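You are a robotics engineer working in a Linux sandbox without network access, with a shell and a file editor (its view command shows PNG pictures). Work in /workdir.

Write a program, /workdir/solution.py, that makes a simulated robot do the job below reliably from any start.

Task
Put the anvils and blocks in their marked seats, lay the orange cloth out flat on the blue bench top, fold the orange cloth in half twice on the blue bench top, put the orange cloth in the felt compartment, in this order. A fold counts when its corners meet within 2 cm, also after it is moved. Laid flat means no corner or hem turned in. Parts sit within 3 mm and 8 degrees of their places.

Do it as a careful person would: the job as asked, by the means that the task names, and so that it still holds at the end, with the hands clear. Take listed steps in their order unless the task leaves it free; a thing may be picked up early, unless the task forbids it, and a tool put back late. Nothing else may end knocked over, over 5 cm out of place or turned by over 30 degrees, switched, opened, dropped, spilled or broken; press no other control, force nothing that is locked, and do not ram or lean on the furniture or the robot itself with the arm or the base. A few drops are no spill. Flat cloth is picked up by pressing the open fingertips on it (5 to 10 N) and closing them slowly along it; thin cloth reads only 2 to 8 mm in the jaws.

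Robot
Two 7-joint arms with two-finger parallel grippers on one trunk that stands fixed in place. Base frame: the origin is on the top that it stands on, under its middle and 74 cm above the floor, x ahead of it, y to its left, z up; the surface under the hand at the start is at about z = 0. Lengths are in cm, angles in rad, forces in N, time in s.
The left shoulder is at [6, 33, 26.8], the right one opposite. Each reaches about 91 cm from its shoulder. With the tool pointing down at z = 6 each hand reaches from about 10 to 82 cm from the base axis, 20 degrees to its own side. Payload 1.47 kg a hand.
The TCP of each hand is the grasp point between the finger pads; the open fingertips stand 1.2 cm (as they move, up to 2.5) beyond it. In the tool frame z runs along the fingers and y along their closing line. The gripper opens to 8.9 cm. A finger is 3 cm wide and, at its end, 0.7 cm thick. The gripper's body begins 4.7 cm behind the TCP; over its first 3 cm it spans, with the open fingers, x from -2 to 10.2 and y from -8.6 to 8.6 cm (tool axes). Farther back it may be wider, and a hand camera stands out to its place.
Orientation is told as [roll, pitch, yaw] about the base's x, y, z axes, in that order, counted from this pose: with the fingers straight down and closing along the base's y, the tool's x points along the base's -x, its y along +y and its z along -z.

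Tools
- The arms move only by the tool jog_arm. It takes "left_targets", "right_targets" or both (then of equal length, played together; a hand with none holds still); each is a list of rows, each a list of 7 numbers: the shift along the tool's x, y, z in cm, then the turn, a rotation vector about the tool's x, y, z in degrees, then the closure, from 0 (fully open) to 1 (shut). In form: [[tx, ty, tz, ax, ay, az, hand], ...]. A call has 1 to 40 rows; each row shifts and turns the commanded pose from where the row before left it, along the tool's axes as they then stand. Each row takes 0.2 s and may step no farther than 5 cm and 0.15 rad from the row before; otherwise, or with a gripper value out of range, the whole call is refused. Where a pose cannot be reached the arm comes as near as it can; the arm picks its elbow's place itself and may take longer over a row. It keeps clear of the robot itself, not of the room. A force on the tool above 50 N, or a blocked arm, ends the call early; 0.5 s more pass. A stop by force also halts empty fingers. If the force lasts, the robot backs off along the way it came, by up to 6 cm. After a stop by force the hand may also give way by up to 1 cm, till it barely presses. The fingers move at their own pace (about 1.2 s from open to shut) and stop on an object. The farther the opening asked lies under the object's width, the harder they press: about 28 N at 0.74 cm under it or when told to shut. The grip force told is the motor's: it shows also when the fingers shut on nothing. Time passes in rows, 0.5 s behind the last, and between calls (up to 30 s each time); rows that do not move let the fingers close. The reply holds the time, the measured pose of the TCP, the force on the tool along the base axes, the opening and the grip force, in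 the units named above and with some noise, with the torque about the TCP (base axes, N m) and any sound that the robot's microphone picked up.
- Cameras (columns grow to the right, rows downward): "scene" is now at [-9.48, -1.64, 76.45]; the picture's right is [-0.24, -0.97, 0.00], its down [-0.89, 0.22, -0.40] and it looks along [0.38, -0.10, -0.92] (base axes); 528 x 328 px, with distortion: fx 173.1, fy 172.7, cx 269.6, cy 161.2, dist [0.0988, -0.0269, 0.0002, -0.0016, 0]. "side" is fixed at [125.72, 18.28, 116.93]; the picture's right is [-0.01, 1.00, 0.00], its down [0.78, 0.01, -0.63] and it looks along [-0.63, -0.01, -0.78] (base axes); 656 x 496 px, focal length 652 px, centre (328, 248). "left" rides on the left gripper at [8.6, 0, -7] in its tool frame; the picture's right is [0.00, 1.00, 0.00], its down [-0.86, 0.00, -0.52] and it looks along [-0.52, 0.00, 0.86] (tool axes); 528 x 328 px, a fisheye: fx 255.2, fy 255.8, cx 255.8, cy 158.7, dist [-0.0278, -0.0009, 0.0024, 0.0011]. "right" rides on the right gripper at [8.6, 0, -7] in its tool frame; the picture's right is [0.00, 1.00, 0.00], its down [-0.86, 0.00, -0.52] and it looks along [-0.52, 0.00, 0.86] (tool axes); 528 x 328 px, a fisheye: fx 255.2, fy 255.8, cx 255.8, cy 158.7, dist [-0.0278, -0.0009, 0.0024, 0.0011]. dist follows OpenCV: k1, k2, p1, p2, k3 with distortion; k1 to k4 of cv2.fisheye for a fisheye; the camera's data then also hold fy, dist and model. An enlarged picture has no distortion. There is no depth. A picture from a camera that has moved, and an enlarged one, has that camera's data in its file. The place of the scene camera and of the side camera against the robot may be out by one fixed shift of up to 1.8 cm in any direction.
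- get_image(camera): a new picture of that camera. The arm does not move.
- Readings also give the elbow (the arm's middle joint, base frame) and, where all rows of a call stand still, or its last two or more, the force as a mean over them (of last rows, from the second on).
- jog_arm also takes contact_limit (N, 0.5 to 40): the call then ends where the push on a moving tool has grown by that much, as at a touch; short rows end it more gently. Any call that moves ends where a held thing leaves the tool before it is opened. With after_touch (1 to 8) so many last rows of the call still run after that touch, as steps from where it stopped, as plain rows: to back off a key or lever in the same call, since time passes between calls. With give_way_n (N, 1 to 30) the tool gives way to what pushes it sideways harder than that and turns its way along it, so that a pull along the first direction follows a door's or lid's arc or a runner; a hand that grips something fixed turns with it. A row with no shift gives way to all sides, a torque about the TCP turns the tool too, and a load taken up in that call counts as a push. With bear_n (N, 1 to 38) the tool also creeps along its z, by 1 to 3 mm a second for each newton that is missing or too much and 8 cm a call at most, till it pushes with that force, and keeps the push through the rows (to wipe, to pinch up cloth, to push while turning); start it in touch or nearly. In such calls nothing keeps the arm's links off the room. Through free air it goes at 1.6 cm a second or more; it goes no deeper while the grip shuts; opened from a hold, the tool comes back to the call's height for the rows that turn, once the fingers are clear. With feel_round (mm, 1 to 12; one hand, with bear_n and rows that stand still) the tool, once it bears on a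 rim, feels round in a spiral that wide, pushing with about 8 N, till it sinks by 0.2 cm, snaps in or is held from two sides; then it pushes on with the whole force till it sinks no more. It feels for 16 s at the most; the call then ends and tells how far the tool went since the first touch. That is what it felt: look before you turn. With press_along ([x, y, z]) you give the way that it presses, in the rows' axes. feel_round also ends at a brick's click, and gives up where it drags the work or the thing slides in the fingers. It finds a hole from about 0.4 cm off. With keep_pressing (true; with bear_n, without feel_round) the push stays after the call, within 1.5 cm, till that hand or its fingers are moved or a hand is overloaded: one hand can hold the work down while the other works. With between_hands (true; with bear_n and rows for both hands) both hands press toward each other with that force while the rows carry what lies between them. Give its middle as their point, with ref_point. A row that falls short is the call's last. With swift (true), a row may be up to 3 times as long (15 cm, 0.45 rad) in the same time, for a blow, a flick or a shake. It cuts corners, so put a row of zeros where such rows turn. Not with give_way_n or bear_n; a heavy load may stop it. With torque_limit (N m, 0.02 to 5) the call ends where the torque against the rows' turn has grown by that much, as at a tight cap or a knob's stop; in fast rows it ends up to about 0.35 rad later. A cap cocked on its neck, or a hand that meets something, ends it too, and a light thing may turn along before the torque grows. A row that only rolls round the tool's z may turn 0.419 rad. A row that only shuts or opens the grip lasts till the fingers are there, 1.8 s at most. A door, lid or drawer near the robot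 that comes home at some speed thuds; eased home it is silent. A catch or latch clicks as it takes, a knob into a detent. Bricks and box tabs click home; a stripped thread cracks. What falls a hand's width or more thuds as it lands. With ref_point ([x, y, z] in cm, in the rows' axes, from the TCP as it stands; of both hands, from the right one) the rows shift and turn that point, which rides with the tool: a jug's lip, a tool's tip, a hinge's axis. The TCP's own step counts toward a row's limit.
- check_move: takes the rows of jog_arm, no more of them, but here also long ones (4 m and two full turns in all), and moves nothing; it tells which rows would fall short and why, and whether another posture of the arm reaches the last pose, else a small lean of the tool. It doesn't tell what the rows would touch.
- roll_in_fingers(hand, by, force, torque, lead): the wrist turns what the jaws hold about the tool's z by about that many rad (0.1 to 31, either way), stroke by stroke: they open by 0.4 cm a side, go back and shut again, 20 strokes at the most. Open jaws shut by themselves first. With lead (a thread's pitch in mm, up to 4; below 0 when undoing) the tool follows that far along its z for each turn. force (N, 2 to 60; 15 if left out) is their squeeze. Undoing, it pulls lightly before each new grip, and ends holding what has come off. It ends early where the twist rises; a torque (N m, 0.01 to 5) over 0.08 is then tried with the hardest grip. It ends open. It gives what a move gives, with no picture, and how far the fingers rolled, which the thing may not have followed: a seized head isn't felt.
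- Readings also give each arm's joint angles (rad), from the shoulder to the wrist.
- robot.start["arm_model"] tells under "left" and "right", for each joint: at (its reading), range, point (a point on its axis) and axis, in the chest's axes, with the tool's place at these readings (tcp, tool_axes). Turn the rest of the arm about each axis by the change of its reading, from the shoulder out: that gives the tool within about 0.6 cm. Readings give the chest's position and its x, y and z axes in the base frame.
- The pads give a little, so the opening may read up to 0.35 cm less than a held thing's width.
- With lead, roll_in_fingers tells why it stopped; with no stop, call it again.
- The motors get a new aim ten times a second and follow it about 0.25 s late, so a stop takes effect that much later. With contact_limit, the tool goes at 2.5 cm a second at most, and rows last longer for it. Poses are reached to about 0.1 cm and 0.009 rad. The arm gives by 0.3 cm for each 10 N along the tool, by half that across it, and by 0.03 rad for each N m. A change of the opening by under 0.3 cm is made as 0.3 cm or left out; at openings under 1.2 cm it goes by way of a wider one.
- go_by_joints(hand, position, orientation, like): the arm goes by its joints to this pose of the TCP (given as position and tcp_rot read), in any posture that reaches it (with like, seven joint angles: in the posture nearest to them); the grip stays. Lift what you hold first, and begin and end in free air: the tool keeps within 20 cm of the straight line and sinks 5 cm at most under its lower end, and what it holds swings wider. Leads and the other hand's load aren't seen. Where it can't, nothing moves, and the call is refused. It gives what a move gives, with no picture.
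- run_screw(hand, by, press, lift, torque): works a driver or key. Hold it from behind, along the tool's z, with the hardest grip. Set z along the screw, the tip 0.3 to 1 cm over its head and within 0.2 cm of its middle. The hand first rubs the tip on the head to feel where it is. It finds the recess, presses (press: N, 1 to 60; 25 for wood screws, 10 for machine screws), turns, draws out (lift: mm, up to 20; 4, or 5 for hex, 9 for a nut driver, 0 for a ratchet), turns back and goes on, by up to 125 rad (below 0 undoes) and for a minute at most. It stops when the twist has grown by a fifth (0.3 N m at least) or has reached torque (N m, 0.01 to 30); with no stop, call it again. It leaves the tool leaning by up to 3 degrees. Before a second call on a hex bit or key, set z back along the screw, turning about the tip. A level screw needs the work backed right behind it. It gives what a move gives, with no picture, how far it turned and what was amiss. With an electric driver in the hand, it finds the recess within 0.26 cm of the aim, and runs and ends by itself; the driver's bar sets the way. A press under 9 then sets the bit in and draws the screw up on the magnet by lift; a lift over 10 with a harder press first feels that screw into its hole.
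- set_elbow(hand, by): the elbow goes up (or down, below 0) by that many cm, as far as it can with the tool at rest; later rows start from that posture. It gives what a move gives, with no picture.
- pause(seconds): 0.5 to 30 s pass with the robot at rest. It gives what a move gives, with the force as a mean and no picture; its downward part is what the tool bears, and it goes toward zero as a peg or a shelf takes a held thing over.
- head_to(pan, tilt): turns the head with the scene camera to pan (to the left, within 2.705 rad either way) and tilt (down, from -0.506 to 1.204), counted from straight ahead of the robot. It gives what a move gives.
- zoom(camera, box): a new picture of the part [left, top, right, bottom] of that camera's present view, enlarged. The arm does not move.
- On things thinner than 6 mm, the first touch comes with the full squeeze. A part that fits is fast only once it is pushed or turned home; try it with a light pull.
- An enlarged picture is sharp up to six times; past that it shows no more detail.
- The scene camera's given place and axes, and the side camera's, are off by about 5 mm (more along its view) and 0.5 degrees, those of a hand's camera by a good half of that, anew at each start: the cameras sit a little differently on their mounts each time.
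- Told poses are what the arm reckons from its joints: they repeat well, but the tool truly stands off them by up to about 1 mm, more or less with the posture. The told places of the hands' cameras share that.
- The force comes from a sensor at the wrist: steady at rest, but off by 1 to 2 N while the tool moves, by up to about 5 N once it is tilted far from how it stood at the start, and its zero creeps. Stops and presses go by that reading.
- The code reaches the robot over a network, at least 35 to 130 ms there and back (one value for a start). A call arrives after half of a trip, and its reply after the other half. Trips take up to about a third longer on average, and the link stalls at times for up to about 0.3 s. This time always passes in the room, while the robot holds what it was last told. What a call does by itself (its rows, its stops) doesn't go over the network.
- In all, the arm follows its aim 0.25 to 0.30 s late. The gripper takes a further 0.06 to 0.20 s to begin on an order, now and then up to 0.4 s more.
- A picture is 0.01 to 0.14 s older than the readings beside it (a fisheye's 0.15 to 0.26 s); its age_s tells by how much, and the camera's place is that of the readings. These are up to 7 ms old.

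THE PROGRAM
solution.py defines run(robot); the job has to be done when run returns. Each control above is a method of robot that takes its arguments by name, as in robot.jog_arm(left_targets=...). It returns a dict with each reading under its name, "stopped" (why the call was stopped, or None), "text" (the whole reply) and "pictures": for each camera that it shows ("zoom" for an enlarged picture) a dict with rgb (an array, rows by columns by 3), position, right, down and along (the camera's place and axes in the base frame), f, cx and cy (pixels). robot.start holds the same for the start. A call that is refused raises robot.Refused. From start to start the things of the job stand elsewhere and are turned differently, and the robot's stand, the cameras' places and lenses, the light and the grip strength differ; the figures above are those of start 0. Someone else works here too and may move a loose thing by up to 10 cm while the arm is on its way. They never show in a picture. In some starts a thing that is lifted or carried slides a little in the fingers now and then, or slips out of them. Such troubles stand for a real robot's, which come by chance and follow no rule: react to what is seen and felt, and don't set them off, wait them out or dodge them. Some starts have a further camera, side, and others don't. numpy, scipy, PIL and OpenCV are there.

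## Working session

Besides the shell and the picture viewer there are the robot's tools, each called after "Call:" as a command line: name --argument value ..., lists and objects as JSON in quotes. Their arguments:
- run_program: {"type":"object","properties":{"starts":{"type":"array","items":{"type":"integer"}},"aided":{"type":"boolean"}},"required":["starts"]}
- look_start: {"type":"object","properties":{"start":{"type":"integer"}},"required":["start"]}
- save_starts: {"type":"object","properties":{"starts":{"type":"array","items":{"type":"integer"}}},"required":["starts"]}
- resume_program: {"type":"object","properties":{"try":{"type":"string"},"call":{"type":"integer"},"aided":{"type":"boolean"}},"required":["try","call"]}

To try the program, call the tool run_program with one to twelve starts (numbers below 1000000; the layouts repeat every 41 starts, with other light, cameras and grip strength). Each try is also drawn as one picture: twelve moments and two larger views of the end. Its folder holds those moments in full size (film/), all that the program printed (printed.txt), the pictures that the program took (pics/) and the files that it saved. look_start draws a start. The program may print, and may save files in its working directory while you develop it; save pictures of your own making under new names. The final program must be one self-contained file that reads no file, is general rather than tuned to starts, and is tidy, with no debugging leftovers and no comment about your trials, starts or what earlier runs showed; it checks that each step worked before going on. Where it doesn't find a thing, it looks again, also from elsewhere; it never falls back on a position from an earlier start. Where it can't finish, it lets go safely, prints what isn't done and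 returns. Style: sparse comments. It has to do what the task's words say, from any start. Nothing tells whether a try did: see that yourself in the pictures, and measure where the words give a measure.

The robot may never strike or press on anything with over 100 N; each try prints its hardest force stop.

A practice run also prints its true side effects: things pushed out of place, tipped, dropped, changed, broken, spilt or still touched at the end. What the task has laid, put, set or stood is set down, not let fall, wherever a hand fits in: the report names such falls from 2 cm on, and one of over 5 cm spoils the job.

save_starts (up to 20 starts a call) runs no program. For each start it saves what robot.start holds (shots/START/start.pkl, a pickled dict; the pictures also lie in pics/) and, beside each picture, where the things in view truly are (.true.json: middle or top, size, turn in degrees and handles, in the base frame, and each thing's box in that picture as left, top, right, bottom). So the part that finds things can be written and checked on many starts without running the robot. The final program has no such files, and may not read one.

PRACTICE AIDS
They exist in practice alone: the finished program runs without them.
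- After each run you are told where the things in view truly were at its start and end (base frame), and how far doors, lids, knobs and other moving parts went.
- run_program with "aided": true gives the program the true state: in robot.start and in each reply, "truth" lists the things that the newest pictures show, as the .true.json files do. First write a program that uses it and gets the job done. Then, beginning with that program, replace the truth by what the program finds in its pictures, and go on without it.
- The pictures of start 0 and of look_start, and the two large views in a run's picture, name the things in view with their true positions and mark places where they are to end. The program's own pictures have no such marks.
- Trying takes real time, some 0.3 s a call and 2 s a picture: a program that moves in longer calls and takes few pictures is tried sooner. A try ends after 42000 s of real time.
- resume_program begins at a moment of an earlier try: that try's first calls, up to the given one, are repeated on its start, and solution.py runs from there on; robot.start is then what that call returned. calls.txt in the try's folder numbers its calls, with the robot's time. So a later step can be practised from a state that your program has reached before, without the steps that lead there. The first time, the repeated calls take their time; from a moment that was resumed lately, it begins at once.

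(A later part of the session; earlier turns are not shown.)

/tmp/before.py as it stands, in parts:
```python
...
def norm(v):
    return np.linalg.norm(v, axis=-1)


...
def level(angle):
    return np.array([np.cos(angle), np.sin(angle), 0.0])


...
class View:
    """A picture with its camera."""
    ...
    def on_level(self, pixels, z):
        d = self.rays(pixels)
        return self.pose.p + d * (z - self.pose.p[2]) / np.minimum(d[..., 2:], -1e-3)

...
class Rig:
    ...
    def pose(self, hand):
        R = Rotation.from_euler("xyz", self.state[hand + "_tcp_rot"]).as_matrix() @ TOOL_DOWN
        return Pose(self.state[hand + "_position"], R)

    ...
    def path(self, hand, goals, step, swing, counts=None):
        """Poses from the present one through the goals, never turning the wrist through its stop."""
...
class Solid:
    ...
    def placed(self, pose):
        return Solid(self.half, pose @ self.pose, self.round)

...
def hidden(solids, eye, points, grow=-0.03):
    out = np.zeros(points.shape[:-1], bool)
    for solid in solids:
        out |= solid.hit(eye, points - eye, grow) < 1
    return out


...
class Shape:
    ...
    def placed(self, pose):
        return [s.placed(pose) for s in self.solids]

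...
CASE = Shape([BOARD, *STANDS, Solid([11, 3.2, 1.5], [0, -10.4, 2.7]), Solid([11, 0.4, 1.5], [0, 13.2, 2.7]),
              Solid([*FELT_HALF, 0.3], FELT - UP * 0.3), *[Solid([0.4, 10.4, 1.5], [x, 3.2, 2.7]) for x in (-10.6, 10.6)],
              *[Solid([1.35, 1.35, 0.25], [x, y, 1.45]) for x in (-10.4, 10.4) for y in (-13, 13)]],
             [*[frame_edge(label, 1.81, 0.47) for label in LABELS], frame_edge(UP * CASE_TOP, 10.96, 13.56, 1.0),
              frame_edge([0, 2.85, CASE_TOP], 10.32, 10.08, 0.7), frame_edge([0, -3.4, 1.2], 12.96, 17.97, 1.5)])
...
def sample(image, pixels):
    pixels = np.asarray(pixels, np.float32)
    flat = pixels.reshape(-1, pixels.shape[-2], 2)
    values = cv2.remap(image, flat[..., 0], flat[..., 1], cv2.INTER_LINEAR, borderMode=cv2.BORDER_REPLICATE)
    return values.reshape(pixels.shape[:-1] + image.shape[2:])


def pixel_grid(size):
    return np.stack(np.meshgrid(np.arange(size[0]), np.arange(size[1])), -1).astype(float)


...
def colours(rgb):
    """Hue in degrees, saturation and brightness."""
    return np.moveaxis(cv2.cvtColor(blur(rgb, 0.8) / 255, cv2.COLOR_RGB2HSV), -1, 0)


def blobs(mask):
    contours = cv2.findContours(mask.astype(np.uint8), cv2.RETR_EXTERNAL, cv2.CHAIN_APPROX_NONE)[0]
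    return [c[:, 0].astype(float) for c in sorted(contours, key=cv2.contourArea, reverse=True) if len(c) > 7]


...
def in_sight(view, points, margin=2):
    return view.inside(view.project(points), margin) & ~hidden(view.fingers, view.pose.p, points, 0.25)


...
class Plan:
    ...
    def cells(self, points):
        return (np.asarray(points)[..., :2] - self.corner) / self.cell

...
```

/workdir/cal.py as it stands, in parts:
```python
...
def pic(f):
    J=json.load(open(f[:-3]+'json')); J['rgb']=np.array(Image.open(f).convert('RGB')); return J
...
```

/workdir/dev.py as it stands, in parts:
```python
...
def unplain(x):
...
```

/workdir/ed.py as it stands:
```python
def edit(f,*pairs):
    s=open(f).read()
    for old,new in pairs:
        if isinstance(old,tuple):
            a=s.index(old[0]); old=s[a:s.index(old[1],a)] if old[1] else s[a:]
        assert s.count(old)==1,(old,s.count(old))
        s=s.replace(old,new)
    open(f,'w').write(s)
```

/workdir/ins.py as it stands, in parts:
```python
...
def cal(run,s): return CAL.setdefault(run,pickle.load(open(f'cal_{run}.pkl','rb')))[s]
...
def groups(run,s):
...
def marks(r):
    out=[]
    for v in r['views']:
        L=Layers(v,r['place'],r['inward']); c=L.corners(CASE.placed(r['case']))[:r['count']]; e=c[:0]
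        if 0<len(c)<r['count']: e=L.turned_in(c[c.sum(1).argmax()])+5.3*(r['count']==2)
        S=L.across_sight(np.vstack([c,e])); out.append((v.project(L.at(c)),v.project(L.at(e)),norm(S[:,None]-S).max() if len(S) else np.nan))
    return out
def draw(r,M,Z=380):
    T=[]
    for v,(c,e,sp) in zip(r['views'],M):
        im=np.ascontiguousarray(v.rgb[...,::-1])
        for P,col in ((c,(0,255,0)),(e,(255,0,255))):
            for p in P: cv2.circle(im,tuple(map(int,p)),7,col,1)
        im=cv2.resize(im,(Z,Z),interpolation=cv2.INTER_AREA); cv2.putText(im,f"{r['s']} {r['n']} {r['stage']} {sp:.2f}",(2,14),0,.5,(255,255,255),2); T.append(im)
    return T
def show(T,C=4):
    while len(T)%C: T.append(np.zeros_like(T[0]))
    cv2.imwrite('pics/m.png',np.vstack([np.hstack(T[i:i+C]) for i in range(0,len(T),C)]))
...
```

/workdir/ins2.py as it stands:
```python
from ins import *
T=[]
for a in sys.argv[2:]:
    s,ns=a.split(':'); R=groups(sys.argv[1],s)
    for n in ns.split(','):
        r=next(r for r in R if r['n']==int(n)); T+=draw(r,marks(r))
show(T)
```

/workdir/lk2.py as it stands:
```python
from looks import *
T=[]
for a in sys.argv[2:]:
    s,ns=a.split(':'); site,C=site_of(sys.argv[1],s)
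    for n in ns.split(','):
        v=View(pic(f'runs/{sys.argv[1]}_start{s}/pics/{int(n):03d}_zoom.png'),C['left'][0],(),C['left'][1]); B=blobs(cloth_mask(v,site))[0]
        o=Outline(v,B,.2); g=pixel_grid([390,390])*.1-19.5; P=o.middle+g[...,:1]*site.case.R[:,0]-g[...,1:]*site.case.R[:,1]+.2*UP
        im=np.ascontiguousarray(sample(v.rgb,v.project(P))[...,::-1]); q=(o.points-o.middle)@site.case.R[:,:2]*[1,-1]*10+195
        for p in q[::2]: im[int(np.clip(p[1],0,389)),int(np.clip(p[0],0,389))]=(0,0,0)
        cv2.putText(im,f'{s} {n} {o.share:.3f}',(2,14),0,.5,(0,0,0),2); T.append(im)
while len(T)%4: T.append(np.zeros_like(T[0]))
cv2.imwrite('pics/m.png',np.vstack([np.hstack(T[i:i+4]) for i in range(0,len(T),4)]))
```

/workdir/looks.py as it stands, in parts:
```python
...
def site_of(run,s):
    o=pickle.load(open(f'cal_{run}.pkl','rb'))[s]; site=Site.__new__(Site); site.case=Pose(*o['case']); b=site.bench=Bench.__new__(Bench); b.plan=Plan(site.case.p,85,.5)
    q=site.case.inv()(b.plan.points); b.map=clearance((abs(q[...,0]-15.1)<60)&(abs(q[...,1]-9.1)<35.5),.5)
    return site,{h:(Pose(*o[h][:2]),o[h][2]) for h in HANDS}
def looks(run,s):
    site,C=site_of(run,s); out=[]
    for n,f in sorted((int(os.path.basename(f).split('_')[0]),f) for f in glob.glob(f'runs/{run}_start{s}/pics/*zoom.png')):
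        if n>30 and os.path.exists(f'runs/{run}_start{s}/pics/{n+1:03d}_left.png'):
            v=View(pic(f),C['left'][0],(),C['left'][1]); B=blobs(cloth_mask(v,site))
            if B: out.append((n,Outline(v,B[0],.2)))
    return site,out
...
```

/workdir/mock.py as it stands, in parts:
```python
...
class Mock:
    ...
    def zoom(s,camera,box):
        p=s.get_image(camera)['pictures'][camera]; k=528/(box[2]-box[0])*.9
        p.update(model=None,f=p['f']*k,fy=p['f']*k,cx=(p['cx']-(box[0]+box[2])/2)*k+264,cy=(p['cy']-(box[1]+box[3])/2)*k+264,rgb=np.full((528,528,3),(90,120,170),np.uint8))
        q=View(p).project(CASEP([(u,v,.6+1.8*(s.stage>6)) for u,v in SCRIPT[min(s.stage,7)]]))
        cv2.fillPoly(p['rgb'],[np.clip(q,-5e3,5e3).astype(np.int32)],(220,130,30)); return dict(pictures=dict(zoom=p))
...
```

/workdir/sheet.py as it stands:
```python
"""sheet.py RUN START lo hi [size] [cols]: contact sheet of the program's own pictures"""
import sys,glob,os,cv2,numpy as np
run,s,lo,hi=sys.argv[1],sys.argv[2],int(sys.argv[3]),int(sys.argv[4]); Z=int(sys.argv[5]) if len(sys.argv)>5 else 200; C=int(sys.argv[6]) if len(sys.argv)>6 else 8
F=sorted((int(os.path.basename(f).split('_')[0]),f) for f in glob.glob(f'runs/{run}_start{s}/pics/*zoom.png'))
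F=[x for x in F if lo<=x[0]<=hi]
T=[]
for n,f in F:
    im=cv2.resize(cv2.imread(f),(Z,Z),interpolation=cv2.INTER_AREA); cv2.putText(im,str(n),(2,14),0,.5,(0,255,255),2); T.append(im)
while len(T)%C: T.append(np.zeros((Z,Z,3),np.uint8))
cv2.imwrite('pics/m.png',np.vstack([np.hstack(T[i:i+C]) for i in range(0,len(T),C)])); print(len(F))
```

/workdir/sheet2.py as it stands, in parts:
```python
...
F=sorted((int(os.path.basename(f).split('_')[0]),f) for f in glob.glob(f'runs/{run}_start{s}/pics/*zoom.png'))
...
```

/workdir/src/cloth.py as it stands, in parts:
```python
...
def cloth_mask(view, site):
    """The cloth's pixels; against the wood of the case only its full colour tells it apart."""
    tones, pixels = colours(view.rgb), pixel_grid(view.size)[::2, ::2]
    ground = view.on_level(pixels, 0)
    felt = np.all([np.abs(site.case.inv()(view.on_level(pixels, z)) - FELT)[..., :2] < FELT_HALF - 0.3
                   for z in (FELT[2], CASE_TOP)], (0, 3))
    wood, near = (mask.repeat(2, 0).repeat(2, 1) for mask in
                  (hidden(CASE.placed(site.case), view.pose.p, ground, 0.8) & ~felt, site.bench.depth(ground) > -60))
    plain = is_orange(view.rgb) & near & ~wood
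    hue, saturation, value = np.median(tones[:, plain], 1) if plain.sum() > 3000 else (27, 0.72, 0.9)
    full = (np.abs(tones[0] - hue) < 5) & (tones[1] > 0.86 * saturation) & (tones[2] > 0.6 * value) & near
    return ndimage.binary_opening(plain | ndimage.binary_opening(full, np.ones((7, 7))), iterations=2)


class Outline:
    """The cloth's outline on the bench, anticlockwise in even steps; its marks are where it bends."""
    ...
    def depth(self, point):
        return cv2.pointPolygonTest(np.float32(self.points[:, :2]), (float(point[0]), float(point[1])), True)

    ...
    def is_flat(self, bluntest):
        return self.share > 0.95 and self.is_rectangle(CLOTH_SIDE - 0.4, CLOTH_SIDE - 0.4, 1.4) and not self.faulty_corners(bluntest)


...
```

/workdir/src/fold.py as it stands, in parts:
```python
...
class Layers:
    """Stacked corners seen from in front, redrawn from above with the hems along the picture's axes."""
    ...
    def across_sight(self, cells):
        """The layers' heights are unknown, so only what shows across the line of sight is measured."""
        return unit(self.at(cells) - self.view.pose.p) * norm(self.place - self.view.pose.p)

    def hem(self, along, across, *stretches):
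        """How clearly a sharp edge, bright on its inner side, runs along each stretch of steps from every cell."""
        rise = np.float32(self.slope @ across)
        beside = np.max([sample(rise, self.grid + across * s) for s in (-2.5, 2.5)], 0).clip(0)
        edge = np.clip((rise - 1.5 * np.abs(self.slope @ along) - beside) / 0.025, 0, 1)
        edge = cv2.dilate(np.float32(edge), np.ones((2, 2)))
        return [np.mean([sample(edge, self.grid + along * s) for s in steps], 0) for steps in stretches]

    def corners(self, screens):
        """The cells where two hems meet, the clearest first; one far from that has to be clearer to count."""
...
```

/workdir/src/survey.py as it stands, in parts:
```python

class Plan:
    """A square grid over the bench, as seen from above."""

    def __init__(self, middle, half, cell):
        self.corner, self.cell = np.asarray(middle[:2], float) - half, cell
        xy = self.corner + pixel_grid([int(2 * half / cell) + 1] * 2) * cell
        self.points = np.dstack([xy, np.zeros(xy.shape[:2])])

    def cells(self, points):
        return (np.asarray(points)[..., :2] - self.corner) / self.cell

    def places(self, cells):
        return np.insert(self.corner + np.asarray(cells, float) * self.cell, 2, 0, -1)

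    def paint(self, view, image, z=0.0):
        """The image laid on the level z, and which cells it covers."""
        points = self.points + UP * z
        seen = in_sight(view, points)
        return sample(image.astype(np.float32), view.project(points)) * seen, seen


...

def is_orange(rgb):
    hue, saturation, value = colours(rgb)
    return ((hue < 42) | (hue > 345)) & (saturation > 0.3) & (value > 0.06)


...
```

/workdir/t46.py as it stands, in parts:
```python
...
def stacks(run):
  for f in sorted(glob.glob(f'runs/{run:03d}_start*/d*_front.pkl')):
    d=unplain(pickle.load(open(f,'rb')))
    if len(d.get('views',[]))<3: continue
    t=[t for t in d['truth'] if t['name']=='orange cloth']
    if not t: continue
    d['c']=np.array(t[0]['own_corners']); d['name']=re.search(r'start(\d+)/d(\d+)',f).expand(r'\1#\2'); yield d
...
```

View /workdir/pics/m.png

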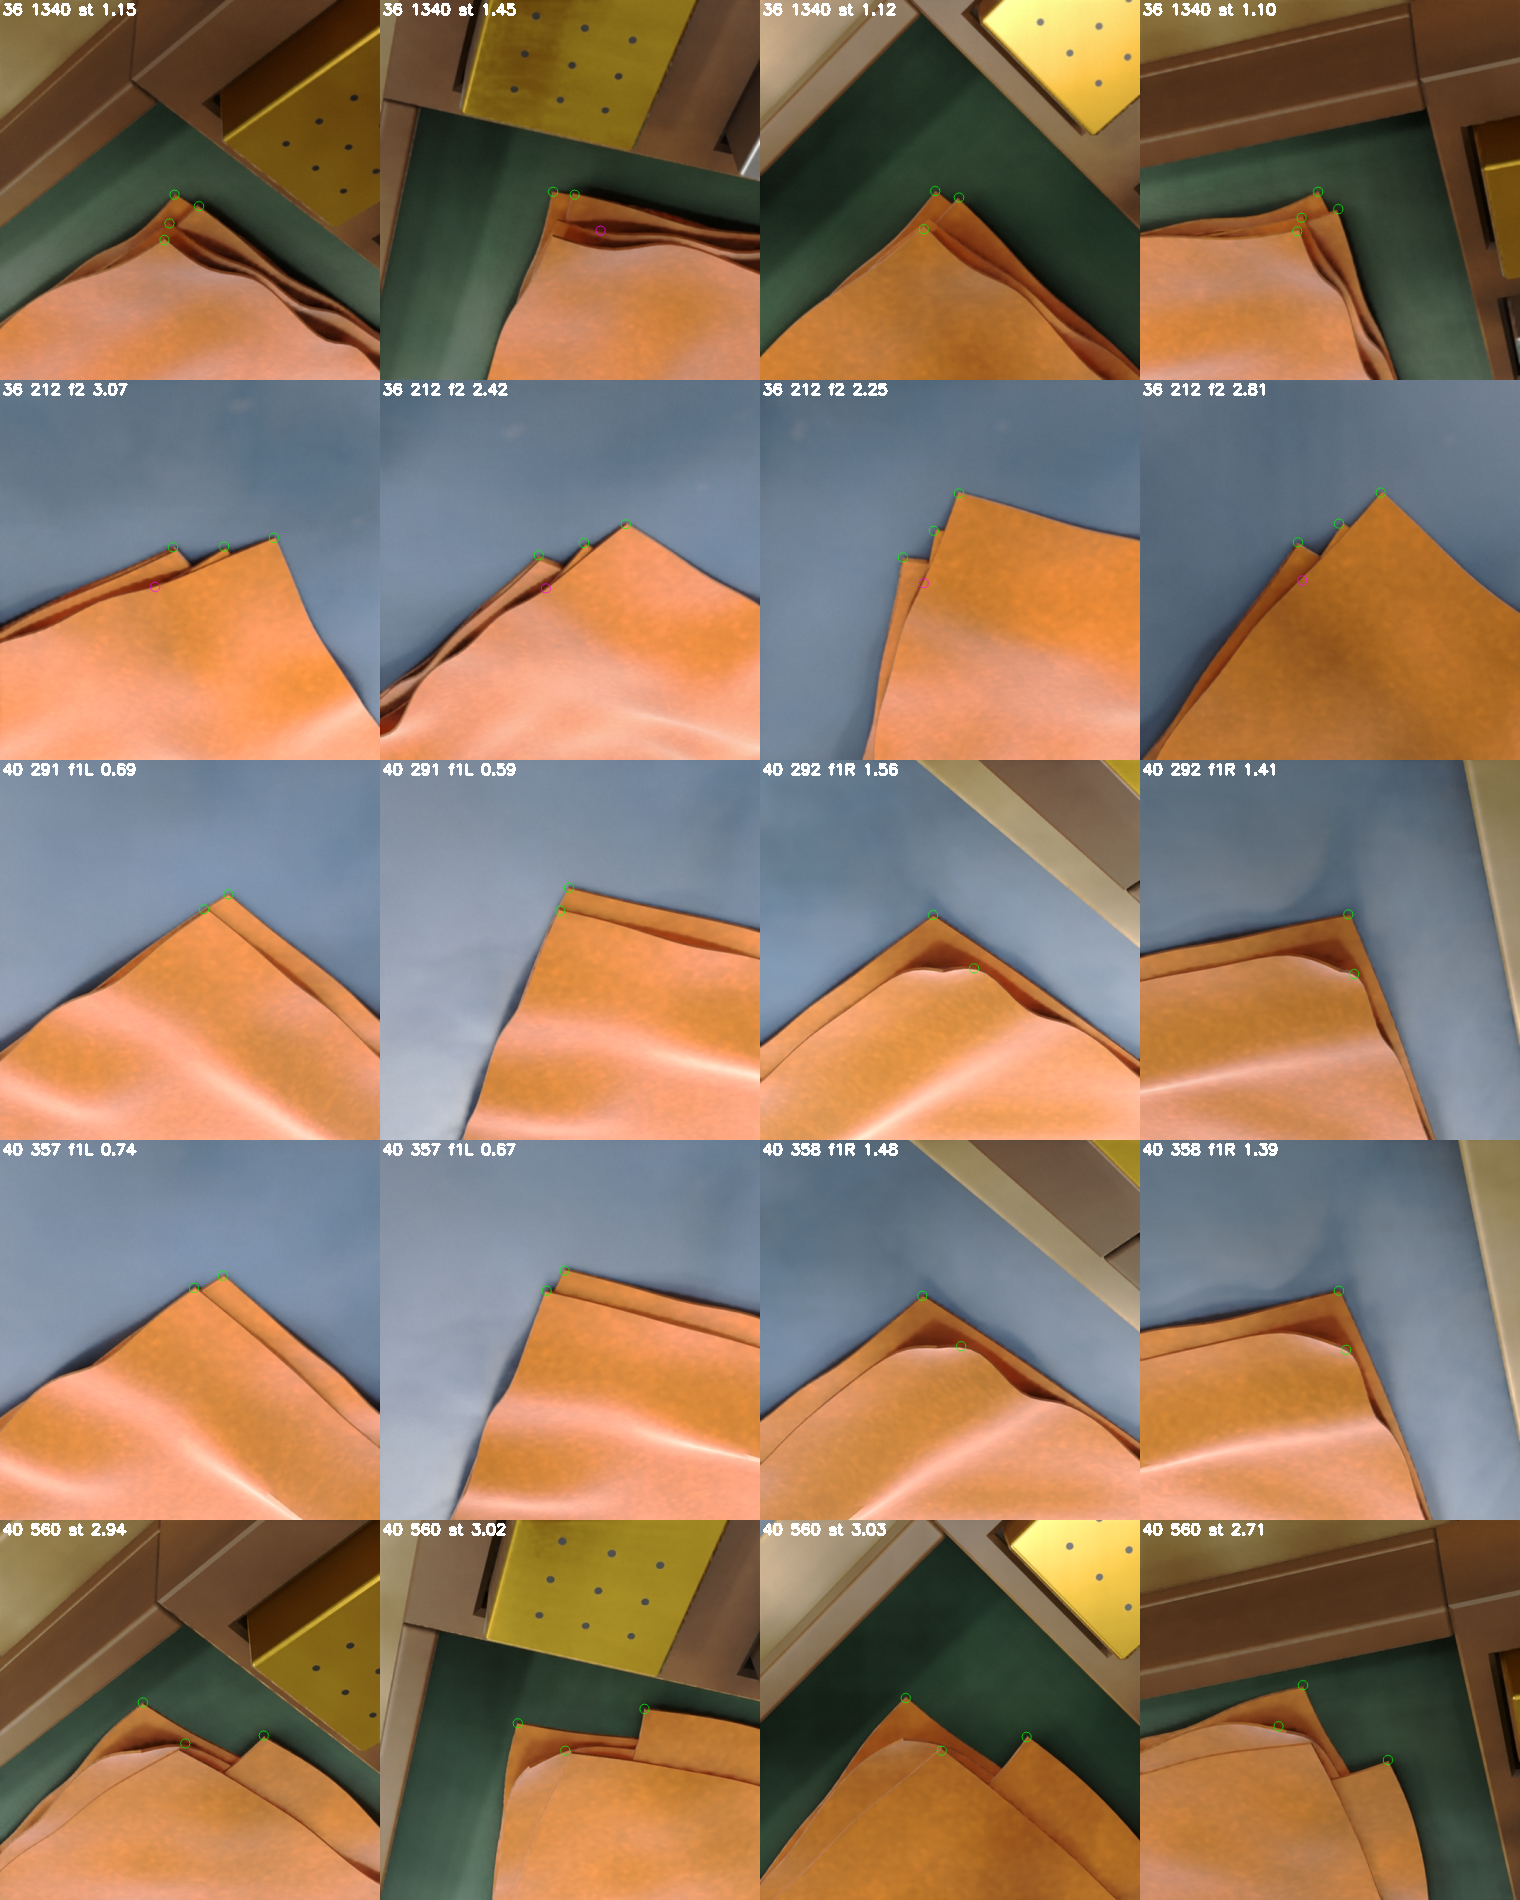

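```bash
cd /workdir; python sheet.py 062 32 1290 1400 300 5; cp pics/m.png pics/m1.png; tail -50 runs/062_start32/calls.txt | tr '\n' ';'
```

```text
6
1208 3135.6 s jog_arm;1209 3138.7 s jog_arm;1210 3142.5 s jog_arm;1211 3142.6 s zoom;1212 3142.8 s get_image;1213 3143.0 s get_image;1214 3152.5 s jog_arm;1215 3155.4 s jog_arm;1216 3156.8 s jog_arm;1217 3161.7 s jog_arm;1218 3166.9 s jog_arm;1219 3168.4 s jog_arm;1220 3171.8 s jog_arm;1221 3176.7 s jog_arm;1222 3176.8 s zoom;1223 3177.0 s get_image;1224 3177.2 s get_image;1225 3183.2 s jog_arm;1226 3186.0 s jog_arm;1227 3187.3 s jog_arm;1228 3191.2 s jog_arm;1229 3193.1 s jog_arm;1230 3198.5 s jog_arm;1231 3200.4 s jog_arm;1232 3203.4 s jog_arm;1233 3207.3 s jog_arm;1234 3207.4 s zoom;1235 3207.6 s get_image;1236 3207.8 s get_image;1237 3210.1 s jog_arm;1238 3210.2 s zoom;1239 3210.4 s get_image;1240 3210.6 s get_image;1241 3219.5 s jog_arm;1242 3222.0 s jog_arm;1243 3222.1 s zoom;1244 3222.3 s get_image;1245 3222.5 s get_image;1246 3231.4 s jog_arm;1247 3234.0 s jog_arm;1248 3234.1 s zoom;1249 3234.2 s get_image;1250 3234.5 s get_image;1251 3237.0 s jog_arm;1252 3240.4 s go_by_joints;1253 3240.6 s zoom;1254 3240.7 s get_image;1255 3240.9 s get_image;1256 3244.2 s jog_arm;1257 3247.8 s jog_arm;
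```

View /workdir/pics/m1.png

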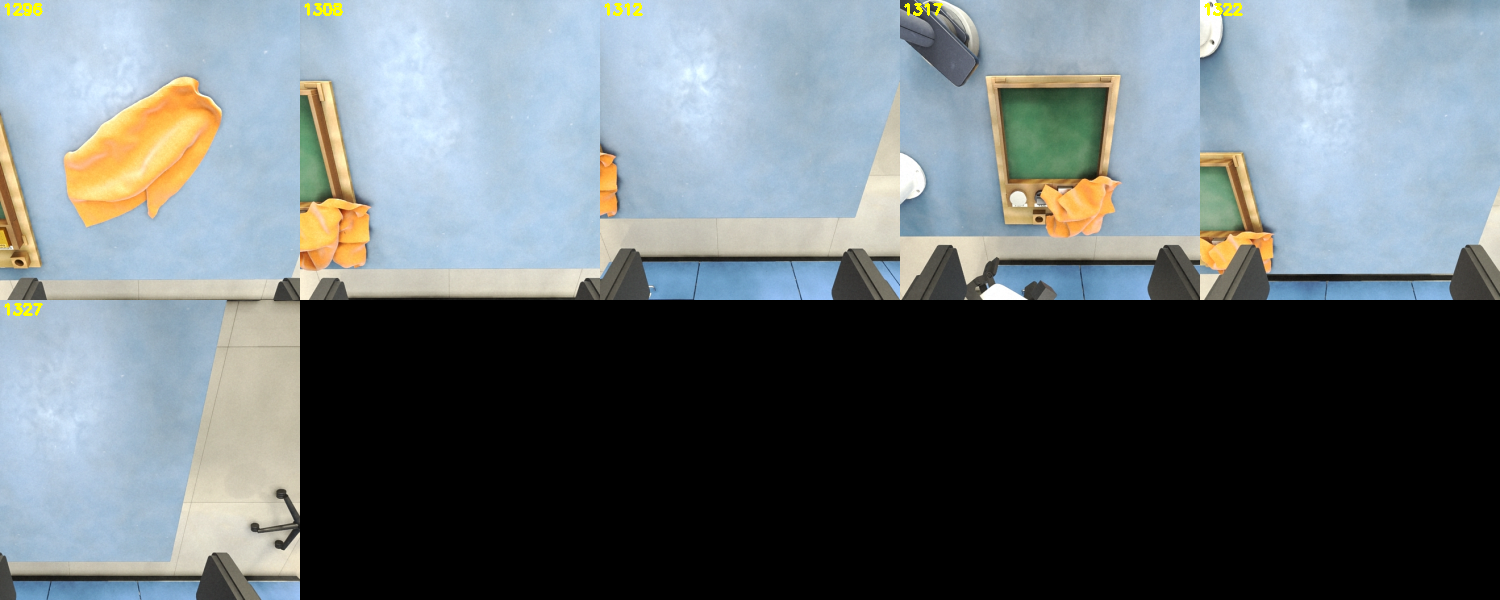

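```bash
cd /workdir
cat > t60.py <<'EOF'
from looks import *
np.set_printoptions(precision=2,suppress=True,linewidth=200)
for s in '30 31 32 33 34 35 36 37 38 39 40 906'.split():
    site,C=site_of('062',s); F=[f for n,f in sorted((int(os.path.basename(f).split('_')[0]),f) for f in glob.glob(f'runs/062_start{s}/pics/*zoom.png')) if n>30 and os.path.exists(f'runs/062_start{s}/pics/{n+1:03d}_left.png')]
    A=[];W=[];Fl=[]
    for f in F[:14]:
        v=View(pic(f),C['left'][0],(),C['left'][1]); t=colours(v.rgb); g=v.on_level(pixel_grid(v.size),0)
        wood=hidden(CASE.placed(site.case),v.pose.p,g,-.1); B=blobs(cloth_mask(v,site))
        m=cv2.erode(cv2.fillConvexPoly(np.zeros(wood.shape,np.uint8),cv2.convexHull(B[0].astype(np.int32)),1),np.ones((9,9)))>0
        A.append(t[:,m&((t[0]<90)|(t[0]>330))&~wood]); W.append(t[:,wood&(t[0]<70)&~m]); Fl.append(t[:,(site.bench.depth(g)<-2)&(t[0]<90)&(t[2]>.5)])
    A,W,Fl=map(np.hstack,(A,W,Fl))
    print(s,'cloth h',np.percentile(A[0],[1,50,99,99.9]),'s',np.percentile(A[1],[.1,1,50]),'v',np.percentile(A[2],[1,50,90]),'| wood h',np.percentile(W[0],[5,50,95]),'s',np.percentile(W[1],[50,95,99]),'v',np.percentile(W[2],[50,95]),'| floor s',np.percentile(Fl[1],[50,99]),'v',np.percentile(Fl[2],[99]))
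EOF
python t60.py
```

```text
30 cloth h [19.48 26.35 29.16 29.89] s [0.15 0.46 0.73] v [0.65 0.93 0.98] | wood h [25.65 34.05 43.89] s [0.45 0.75 0.91] v [0.57 0.77] | floor s [0.1  0.13] v [0.78]
31 cloth h [ 17.97  26.95  29.11 345.1 ] s [0.13 0.43 0.75] v [0.59 0.95 1.  ] | wood h [24.22 32.72 41.47] s [0.48 0.77 0.9 ] v [0.59 0.8 ] | floor s [0.1  0.16] v [0.79]
32 cloth h [23.13 36.55 47.87 58.15] s [0.05 0.28 0.65] v [0.78 1.   1.  ] | wood h [26.42 35.77 45.32] s [0.46 0.74 0.88] v [0.74 0.99] | floor s [0.1  0.18] v [0.92]
33 cloth h [19.58 27.78 29.6  30.43] s [0.13 0.43 0.73] v [0.54 0.79 0.88] | wood h [24.95 34.87 44.82] s [0.44 0.76 0.91] v [0.49 0.67] | floor s [0.05 0.09] v [0.71]
34 cloth h [ 18.63  28.67  30.44 337.64] s [0.1  0.38 0.76] v [0.54 0.84 0.89] | wood h [24.7  34.51 41.03] s [0.47 0.77 0.95] v [0.53 0.71] | floor s [0.06 0.12] v [0.74]
35 cloth h [ 20.51  28.75  32.75 333.33] s [0.09 0.42 0.7 ] v [0.71 1.   1.  ] | wood h [25.69 33.67 42.7 ] s [0.46 0.76 0.91] v [0.65 0.89] | floor s [0.12 0.18] v [0.85]
36 cloth h [19.44 25.93 29.   30.47] s [0.11 0.45 0.7 ] v [0.67 0.96 1.  ] | wood h [25.66 33.62 42.69] s [0.44 0.75 0.92] v [0.59 0.81] | floor s [0.11 0.14] v [0.81]
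37 cloth h [20.04 29.78 33.31 34.42] s [0.12 0.39 0.68] v [0.71 1.   1.  ] | wood h [25.86 36.71 46.86] s [0.38 0.71 0.88] v [0.63 0.86] | floor s [0.01 0.04] v [0.8]
38 cloth h [18.44 26.66 28.74 29.71] s [0.12 0.44 0.74] v [0.63 0.89 0.98] | wood h [24.93 32.42 41.98] s [0.45 0.76 0.92] v [0.57 0.77] | floor s [0.1  0.13] v [0.76]
39 cloth h [ 19.68  28.38  29.98 336.13] s [0.13 0.43 0.74] v [0.65 0.88 0.96] | wood h [24.41 34.23 41.5 ] s [0.46 0.76 0.92] v [0.55 0.73] | floor s [0.05 0.1 ] v [0.73]
40 cloth h [21.85 28.1  30.3  30.81] s [0.18 0.5  0.75] v [0.68 0.9  0.99] | wood h [26.07 34.35 45.4 ] s [0.44 0.76 0.91] v [0.57 0.77] | floor s [0.06 0.1 ] v [0.73]
906 cloth h [20.82 33.53 36.72 37.38] s [0.15 0.48 0.67] v [0.85 1.   1.  ] | wood h [24.17 31.03 41.66] s [0.45 0.72 0.86] v [0.76 0.99] | floor s [0.14 0.2 ] v [0.98]
```

```bash
cd /workdir; python - <<'EOF'
from ed import edit
edit('src/survey.py',('''def is_orange(rgb):
    hue, saturation, value = colours(rgb)
''','''def unclipped(rgb):
    """Hue, saturation and brightness, with the red restored where overexposure may have turned orange into yellow."""
    hue, saturation, value = colours(rgb)
    gain = np.where((value > 0.97) & (hue > CLOTH_HUE) & (hue < 62), hue / CLOTH_HUE, 1)
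    return np.array([hue / gain, saturation * gain / (1 + saturation * (gain - 1)), value])


def is_orange(rgb):
    hue, saturation, value = unclipped(rgb)
'''),('\n\nclass Plan:','\n\nCLOTH_HUE = 28\n\n\nclass Plan:'))
edit('src/cloth.py',('tones, pixels = colours(view.rgb),','tones, pixels = unclipped(view.rgb),'),('(27, 0.72, 0.9)','(CLOTH_HUE, 0.72, 0.9)'))
EOF
cat > t61.py <<'EOF'
from looks import *
G={}; exec(''.join(open(f'src/{n}_v14.txt').read() for n in 'base shapes vision survey cloth'.split()),G)
def one(s):
    site,C=site_of('062',s); out=[]
    for n,f in sorted((int(os.path.basename(f).split('_')[0]),f) for f in glob.glob(f'runs/062_start{s}/pics/*zoom.png')):
        J=json.load(open(f[:-3]+'json'))
        if n>100 and J['position'][2]>28 and abs(np.arctan2(J['right'][1],J['right'][0])%np.pi-np.pi/4)<.1 and (s not in('34','40') or n>195):
            v=View(pic(f),C['left'][0],(),C['left'][1]); r=[]
            for m in (G['cloth_mask'],cloth_mask):
                B=blobs(m(v,site)); o=B and Outline(v,B[0],.2); r.append((round(o.share,3),bool(o.is_flat(2.1))) if o and len(o.marks)>3 else (0,False))
            if abs(r[0][0]-r[1][0])>.006 or r[0][1]!=r[1][1]: out.append(f"{n}:{r[0][0]}{'F'*r[0][1]}>{r[1][0]}{'F'*r[1][1]}")
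    return s,out
from multiprocessing import Pool
with Pool(2) as p:
    for s,o in p.map(one,'32 906 35 37 36 31 39 30'.split(),1): print(s,*o)
EOF
time python t61.py
```

```text
multiprocessing.pool.RemoteTraceback: 
"""
Traceback (most recent call last):
  File "/workdir/t61.py", line 10, in one
    B=blobs(m(v,site)); o=B and Outline(v,B[0],.2); r.append((round(o.share,3),bool(o.is_flat(2.1))) if o and len(o.marks)>3 else (0,False))
            ~^^^^^^^^
  File "<string>", line 961, in cloth_mask
  File "<string>", line 414, in placed
  File "<string>", line 327, in placed
  File "<string>", line 324, in __init__
  File "<string>", line 62, in __init__
TypeError: float() argument must be a string or a real number, not 'Pose'
"""

The above exception was the direct cause of the following exception:

Traceback (most recent call last):
  File "/workdir/t61.py", line 15, in <module>
    for s,o in p.map(one,'32 906 35 37 36 31 39 30'.split(),1): print(s,*o)
               ~~~~~^^^^^^^^^^^^^^^^^^^^^^^^^^^^^^^^^^^^^^^^^^
TypeError: float() argument must be a string or a real number, not 'Pose'

real	0m0.862s
user	0m0.916s
sys	0m0.155s
```

```bash
cd /workdir; python - <<'EOF'
from ed import edit
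edit('t61.py',("G={}; exec(''.join(open(f'src/{n}_v14.txt').read() for n in 'base shapes vision survey cloth'.split()),G)",
"import types\nG=dict(globals()); G['unclipped']=colours\nfor k in ('is_orange','cloth_mask'): G[k]=types.FunctionType(globals()[k].__code__,G)"))
EOF
time python t61.py
```

```text
32 138:0.193>0.217 151:0.377>0.431 163:0.282>0.292 177:0.389>0.453 190:0.391>0.418 216:0.313>0.333 229:0.316>0.411 255:0.57>0.752 281:0.841>0.855 295:0.896>0.96F 307:0.834>0.859 320:0.939>0.948 334:0.948>0.956 346:0.972>0.977F 383:0.101>0.392 395:0.367>0.384 407:0.332>0.357 419:0.375>0.383 428:0.381>0.396 438:0.325>0.412 449:0.304>0.373 462:0.307>0.315 476:0.176>0.248 488:0.25>0.317 501:0.396>0.538 510:0.47>0.52 522:0.236>0.288 533:0.232>0.284 543:0.268>0.277 554:0.213>0.274 565:0.085>0.461 601:0.335>0.372 613:0.263>0.75 626:0.15>0.322 638:0.357>0.709 650:0.474>0.571 660:0.528>0.565 683:0.593>0.672 704:0.275>0.29 728:0.501>0.535 753:0.82>0.827 765:0.85>0.871 778:0.95>0.969 801:0.951>0.973 815:0.906>0.922 827:0.935>0.953 861:0.982>0.988 867:0.972>0.994 878:0.856>0.963 890:0.833>0.912 917:0.887>0.967F 929:0.972>0.983F 955:0.75>0.766 967:0.938>0.972 973:0.95>0.972 984:0.864>0.961 1043:0.929>0.982F 1055:0.941>0.983F 1066:0.709>0.72 1078:0.791>0.826 1091:0.887>0.982 1168:0.895>0.913 1212:0.852>0.899 1225:0.978>0.987F 1247:0.952>0.965 1259:0.941>0.968F 1273:0.843>0.866 1296:0.396>0.54 1308:0.026>0.17 1312:0>0.059 1317:0.047>0.154 1322:0>0.077
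906
35
37
36
31
39
30
real	1m3.530s
user	1m57.761s
sys	0m4.040s
```

```bash
cd /workdir; cat > t62.py <<'EOF'
from ins import *
F=pickle.load(open('fronts.pkl','rb')); T=[]
for a in sys.argv[1:]:
    run,s,n=map(int,a.split(':')); o=next(o for o in F if (o['run'],o['s'],o['n'])==(run,s,n))
    d=unplain(pickle.load(open(o['file'],'rb'))); r=dict(views=d.get('views',[d['view']]),place=d['corner'],inward=d['inward'],count=2 if o['stage']=='f1' else 4,case=d['case'],s=s,n=n,stage=o['stage'])
    T+=draw(r,marks(r),300)
show(T)
EOF
python t62.py 61:837:39 61:837:41 61:837:30 61:837:32 61:837:119 61:830:48 60:628:38
```

```text
(no output)
```

View /workdir/pics/m.png

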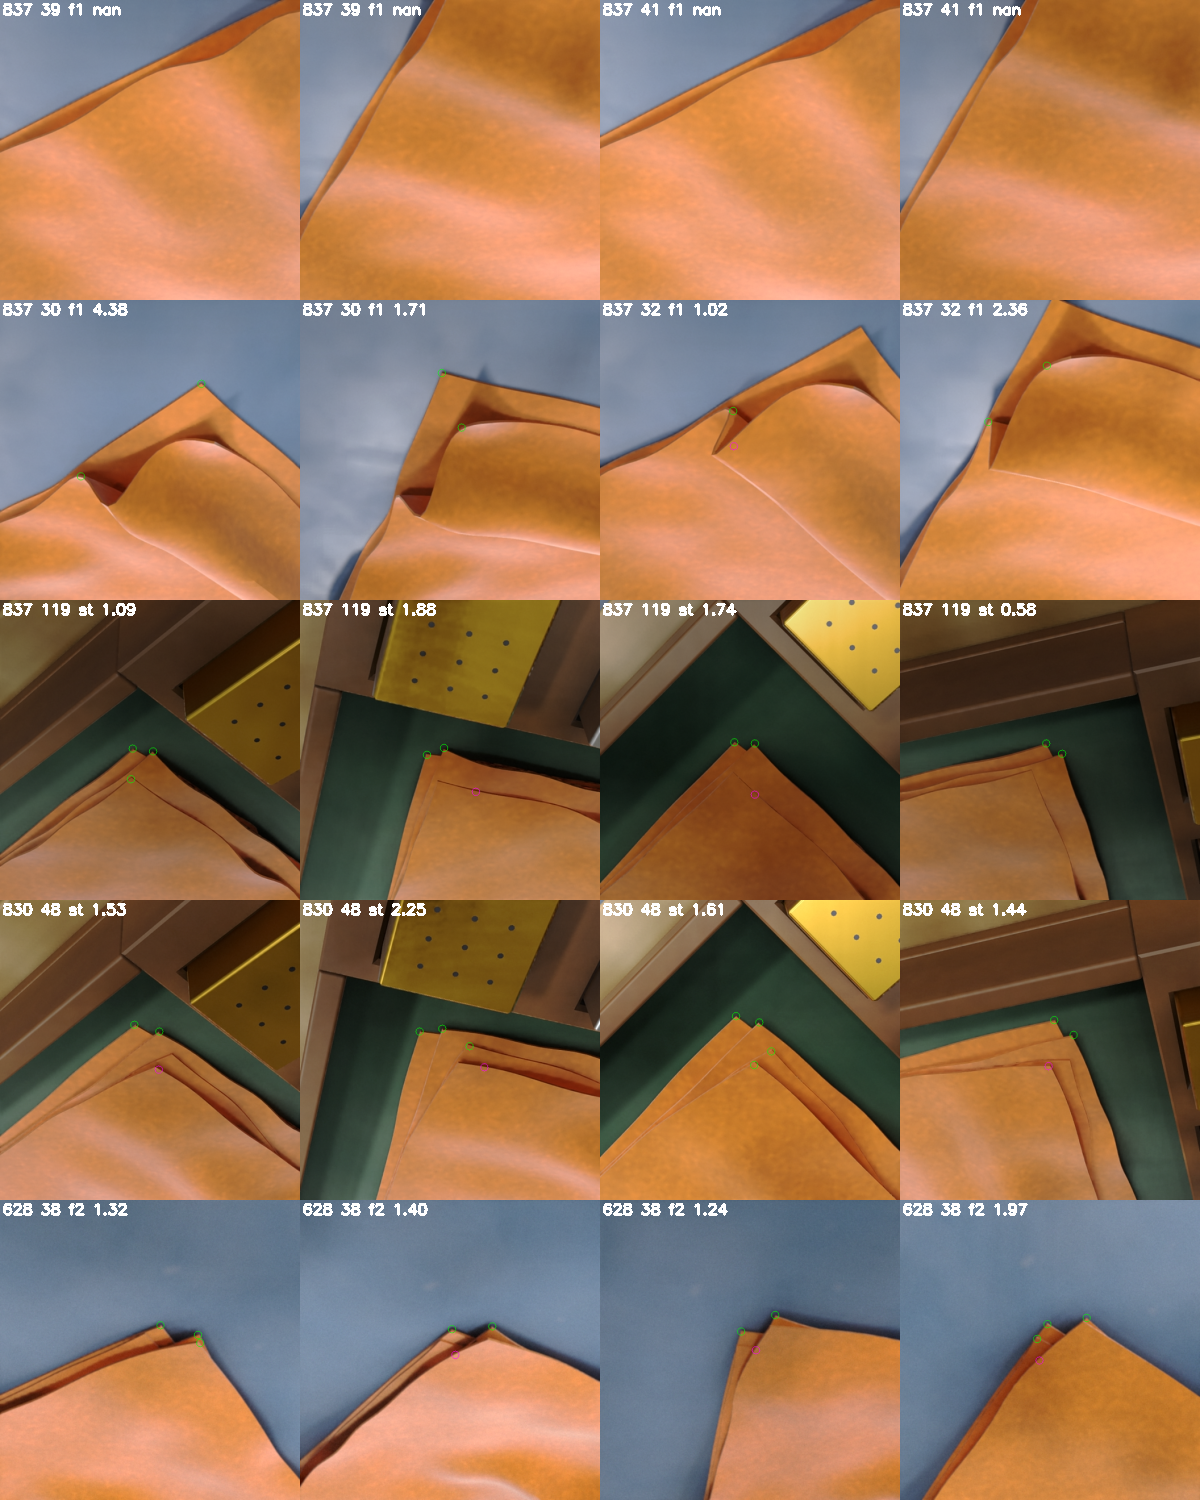

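```bash
cd /workdir; cat > t63.py <<'EOF'
from ins import *
F=[o for o in pickle.load(open('fronts.pkl','rb')) if o['stage']!='f1' and o['run']>=59]
def var(L,case):
    c=L.corners(CASE.placed(case))[:4]
    if not len(c): return [np.nan]*4
    sp=lambda c:norm((S:=L.across_sight(c))[:,None]-S).max(); out=[sp(c)]
    H={a:L.hem(level(np.radians(a))[:2][::-1]*[1,-1],level(np.radians(a))[:2],range(-10,11,2))[0] for a in np.arange(-15,106,7.5)}
    for lo,hi,start in ((-15,105,c[c.sum(1).argmax()]),(-15,105,c.max(0)),(22,68,c.max(0))):
        hems=np.max([h for a,h in H.items() if lo<=a<=hi],0); cells=start+np.arange(15,105)[:,None]*level(np.pi/4)[:2]
        clear=sample(hems*in_sight(L.view,L.places,12),cells)*(cells.max(1)<208)
        out.append(sp(np.vstack([c,cells[clear.argmax()]])) if clear.max()>.5 and len(c)<4 else out[0])
    return out
def one(o):
    if 'file' in o:
        d=unplain(pickle.load(open(o['file'],'rb'))); T=o['T'][norm(o['T']-d['corner'])<10]; t=round(norm(T[:,None]-T).max(),2) if len(T)>1 else 9
        V,p,i,case=d.get('views',[d['view']]),d['corner'],d['inward'],d['case']
    else: t=-1; V,p,i,case=o['views'],o['place'],o['inward'],o['case']
    return t,o['stage'],o['run'],o['s'],o['n'],len(V),np.nanmax([var(Layers(v,p,i),case) for v in V],0).round(2)
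for s in '30 31 33 34 35 36 37 38 39 40 906'.split(): F+=[r for r in groups('062',s) if r['count']==4]
from multiprocessing import Pool
def k(i): return one(F[i])
with Pool(2) as p: R=p.map(k,range(len(F)),4)
for r in sorted(R,key=lambda r:r[:2]):
    if r[0]>1.6 or r[-1].max()>1.6: print(*r)
print(len(R))
EOF
time python t63.py 2>&1 | grep -v Warn
```

```text
-1 f2 062 35 359 4 [1.92 1.92 1.92 1.92]
-1 f2 062 36 212 4 [2.41 3.07 2.41 2.41]
-1 f2 062 906 689 4 [1.36 1.9  1.59 1.59]
-1 f2 062 906 1173 4 [1.61 1.86 1.61 1.61]
-1 st 062 36 542 4 [2.35 3.27 3.27 2.35]
-1 st 062 36 727 4 [1.8  2.15 2.15 1.8 ]
-1 st 062 36 1340 4 [1.15 1.45 1.43 1.9 ]
-1 st 062 40 560 4 [3.03 3.03 3.03 3.03]
-1 st 062 906 258 4 [1.46 1.94 1.46 1.46]
-1 st 062 906 586 4 [2.36 3.08 2.36 2.36]
-1 st 062 906 1205 4 [1.89 2.24 1.89 1.89]
1.08 st 61 837 119 4 [1.09 1.88 1.54 1.09]
1.27 f2 60 621 35 4 [1.37 1.67 1.37 1.37]
1.54 f2 60 553 50 4 [1.49 1.87 1.49 1.49]
1.57 st 61 830 48 4 [1.61 2.25 2.25 1.61]
1.59 st 60 621 48 4 [1.6  1.81 1.81 1.6 ]
1.65 st 60 628 48 4 [1.65 1.65 1.65 1.65]
1.66 f2 60 628 38 4 [1.67 1.97 1.67 1.67]
1.66 st 61 837 64 4 [1.69 1.69 1.69 1.69]
1.77 f2 60 594 38 4 [1.86 1.86 1.86 1.86]
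1.81 st 60 594 48 4 [1.71 1.71 1.71 1.71]
1.87 st 61 847 45 4 [1.87 1.87 1.87 1.87]
1.91 st 60 539 57 4 [1.89 2.37 2.37 2.37]
1.93 st 61 847 46 4 [1.81 1.81 1.81 1.81]
2.12 st 60 539 56 4 [2.09 2.21 2.21 2.21]
2.28 st 61 828 69 4 [2.29 2.29 2.29 2.29]
2.28 st 61 828 70 4 [0.94 0.94 0.94 0.94]
2.4 st 60 553 61 4 [2.04 2.53 2.04 2.04]
2.52 st 60 553 60 4 [2.02 2.57 2.57 2.57]
2.73 f2 61 834 83 4 [2.01 2.01 2.01 2.01]
2.8 f2 61 828 65 4 [0.71 0.71 0.71 0.71]
2.83 f2 61 834 82 4 [2.1 2.1 2.1 2.1]
3.07 f2 60 596 53 4 [3.07 3.07 3.07 3.07]
3.1 f2 60 596 54 4 [3.07 3.07 3.07 3.07]
94
real	1m46.463s
user	3m23.722s
sys	0m0.408s
```

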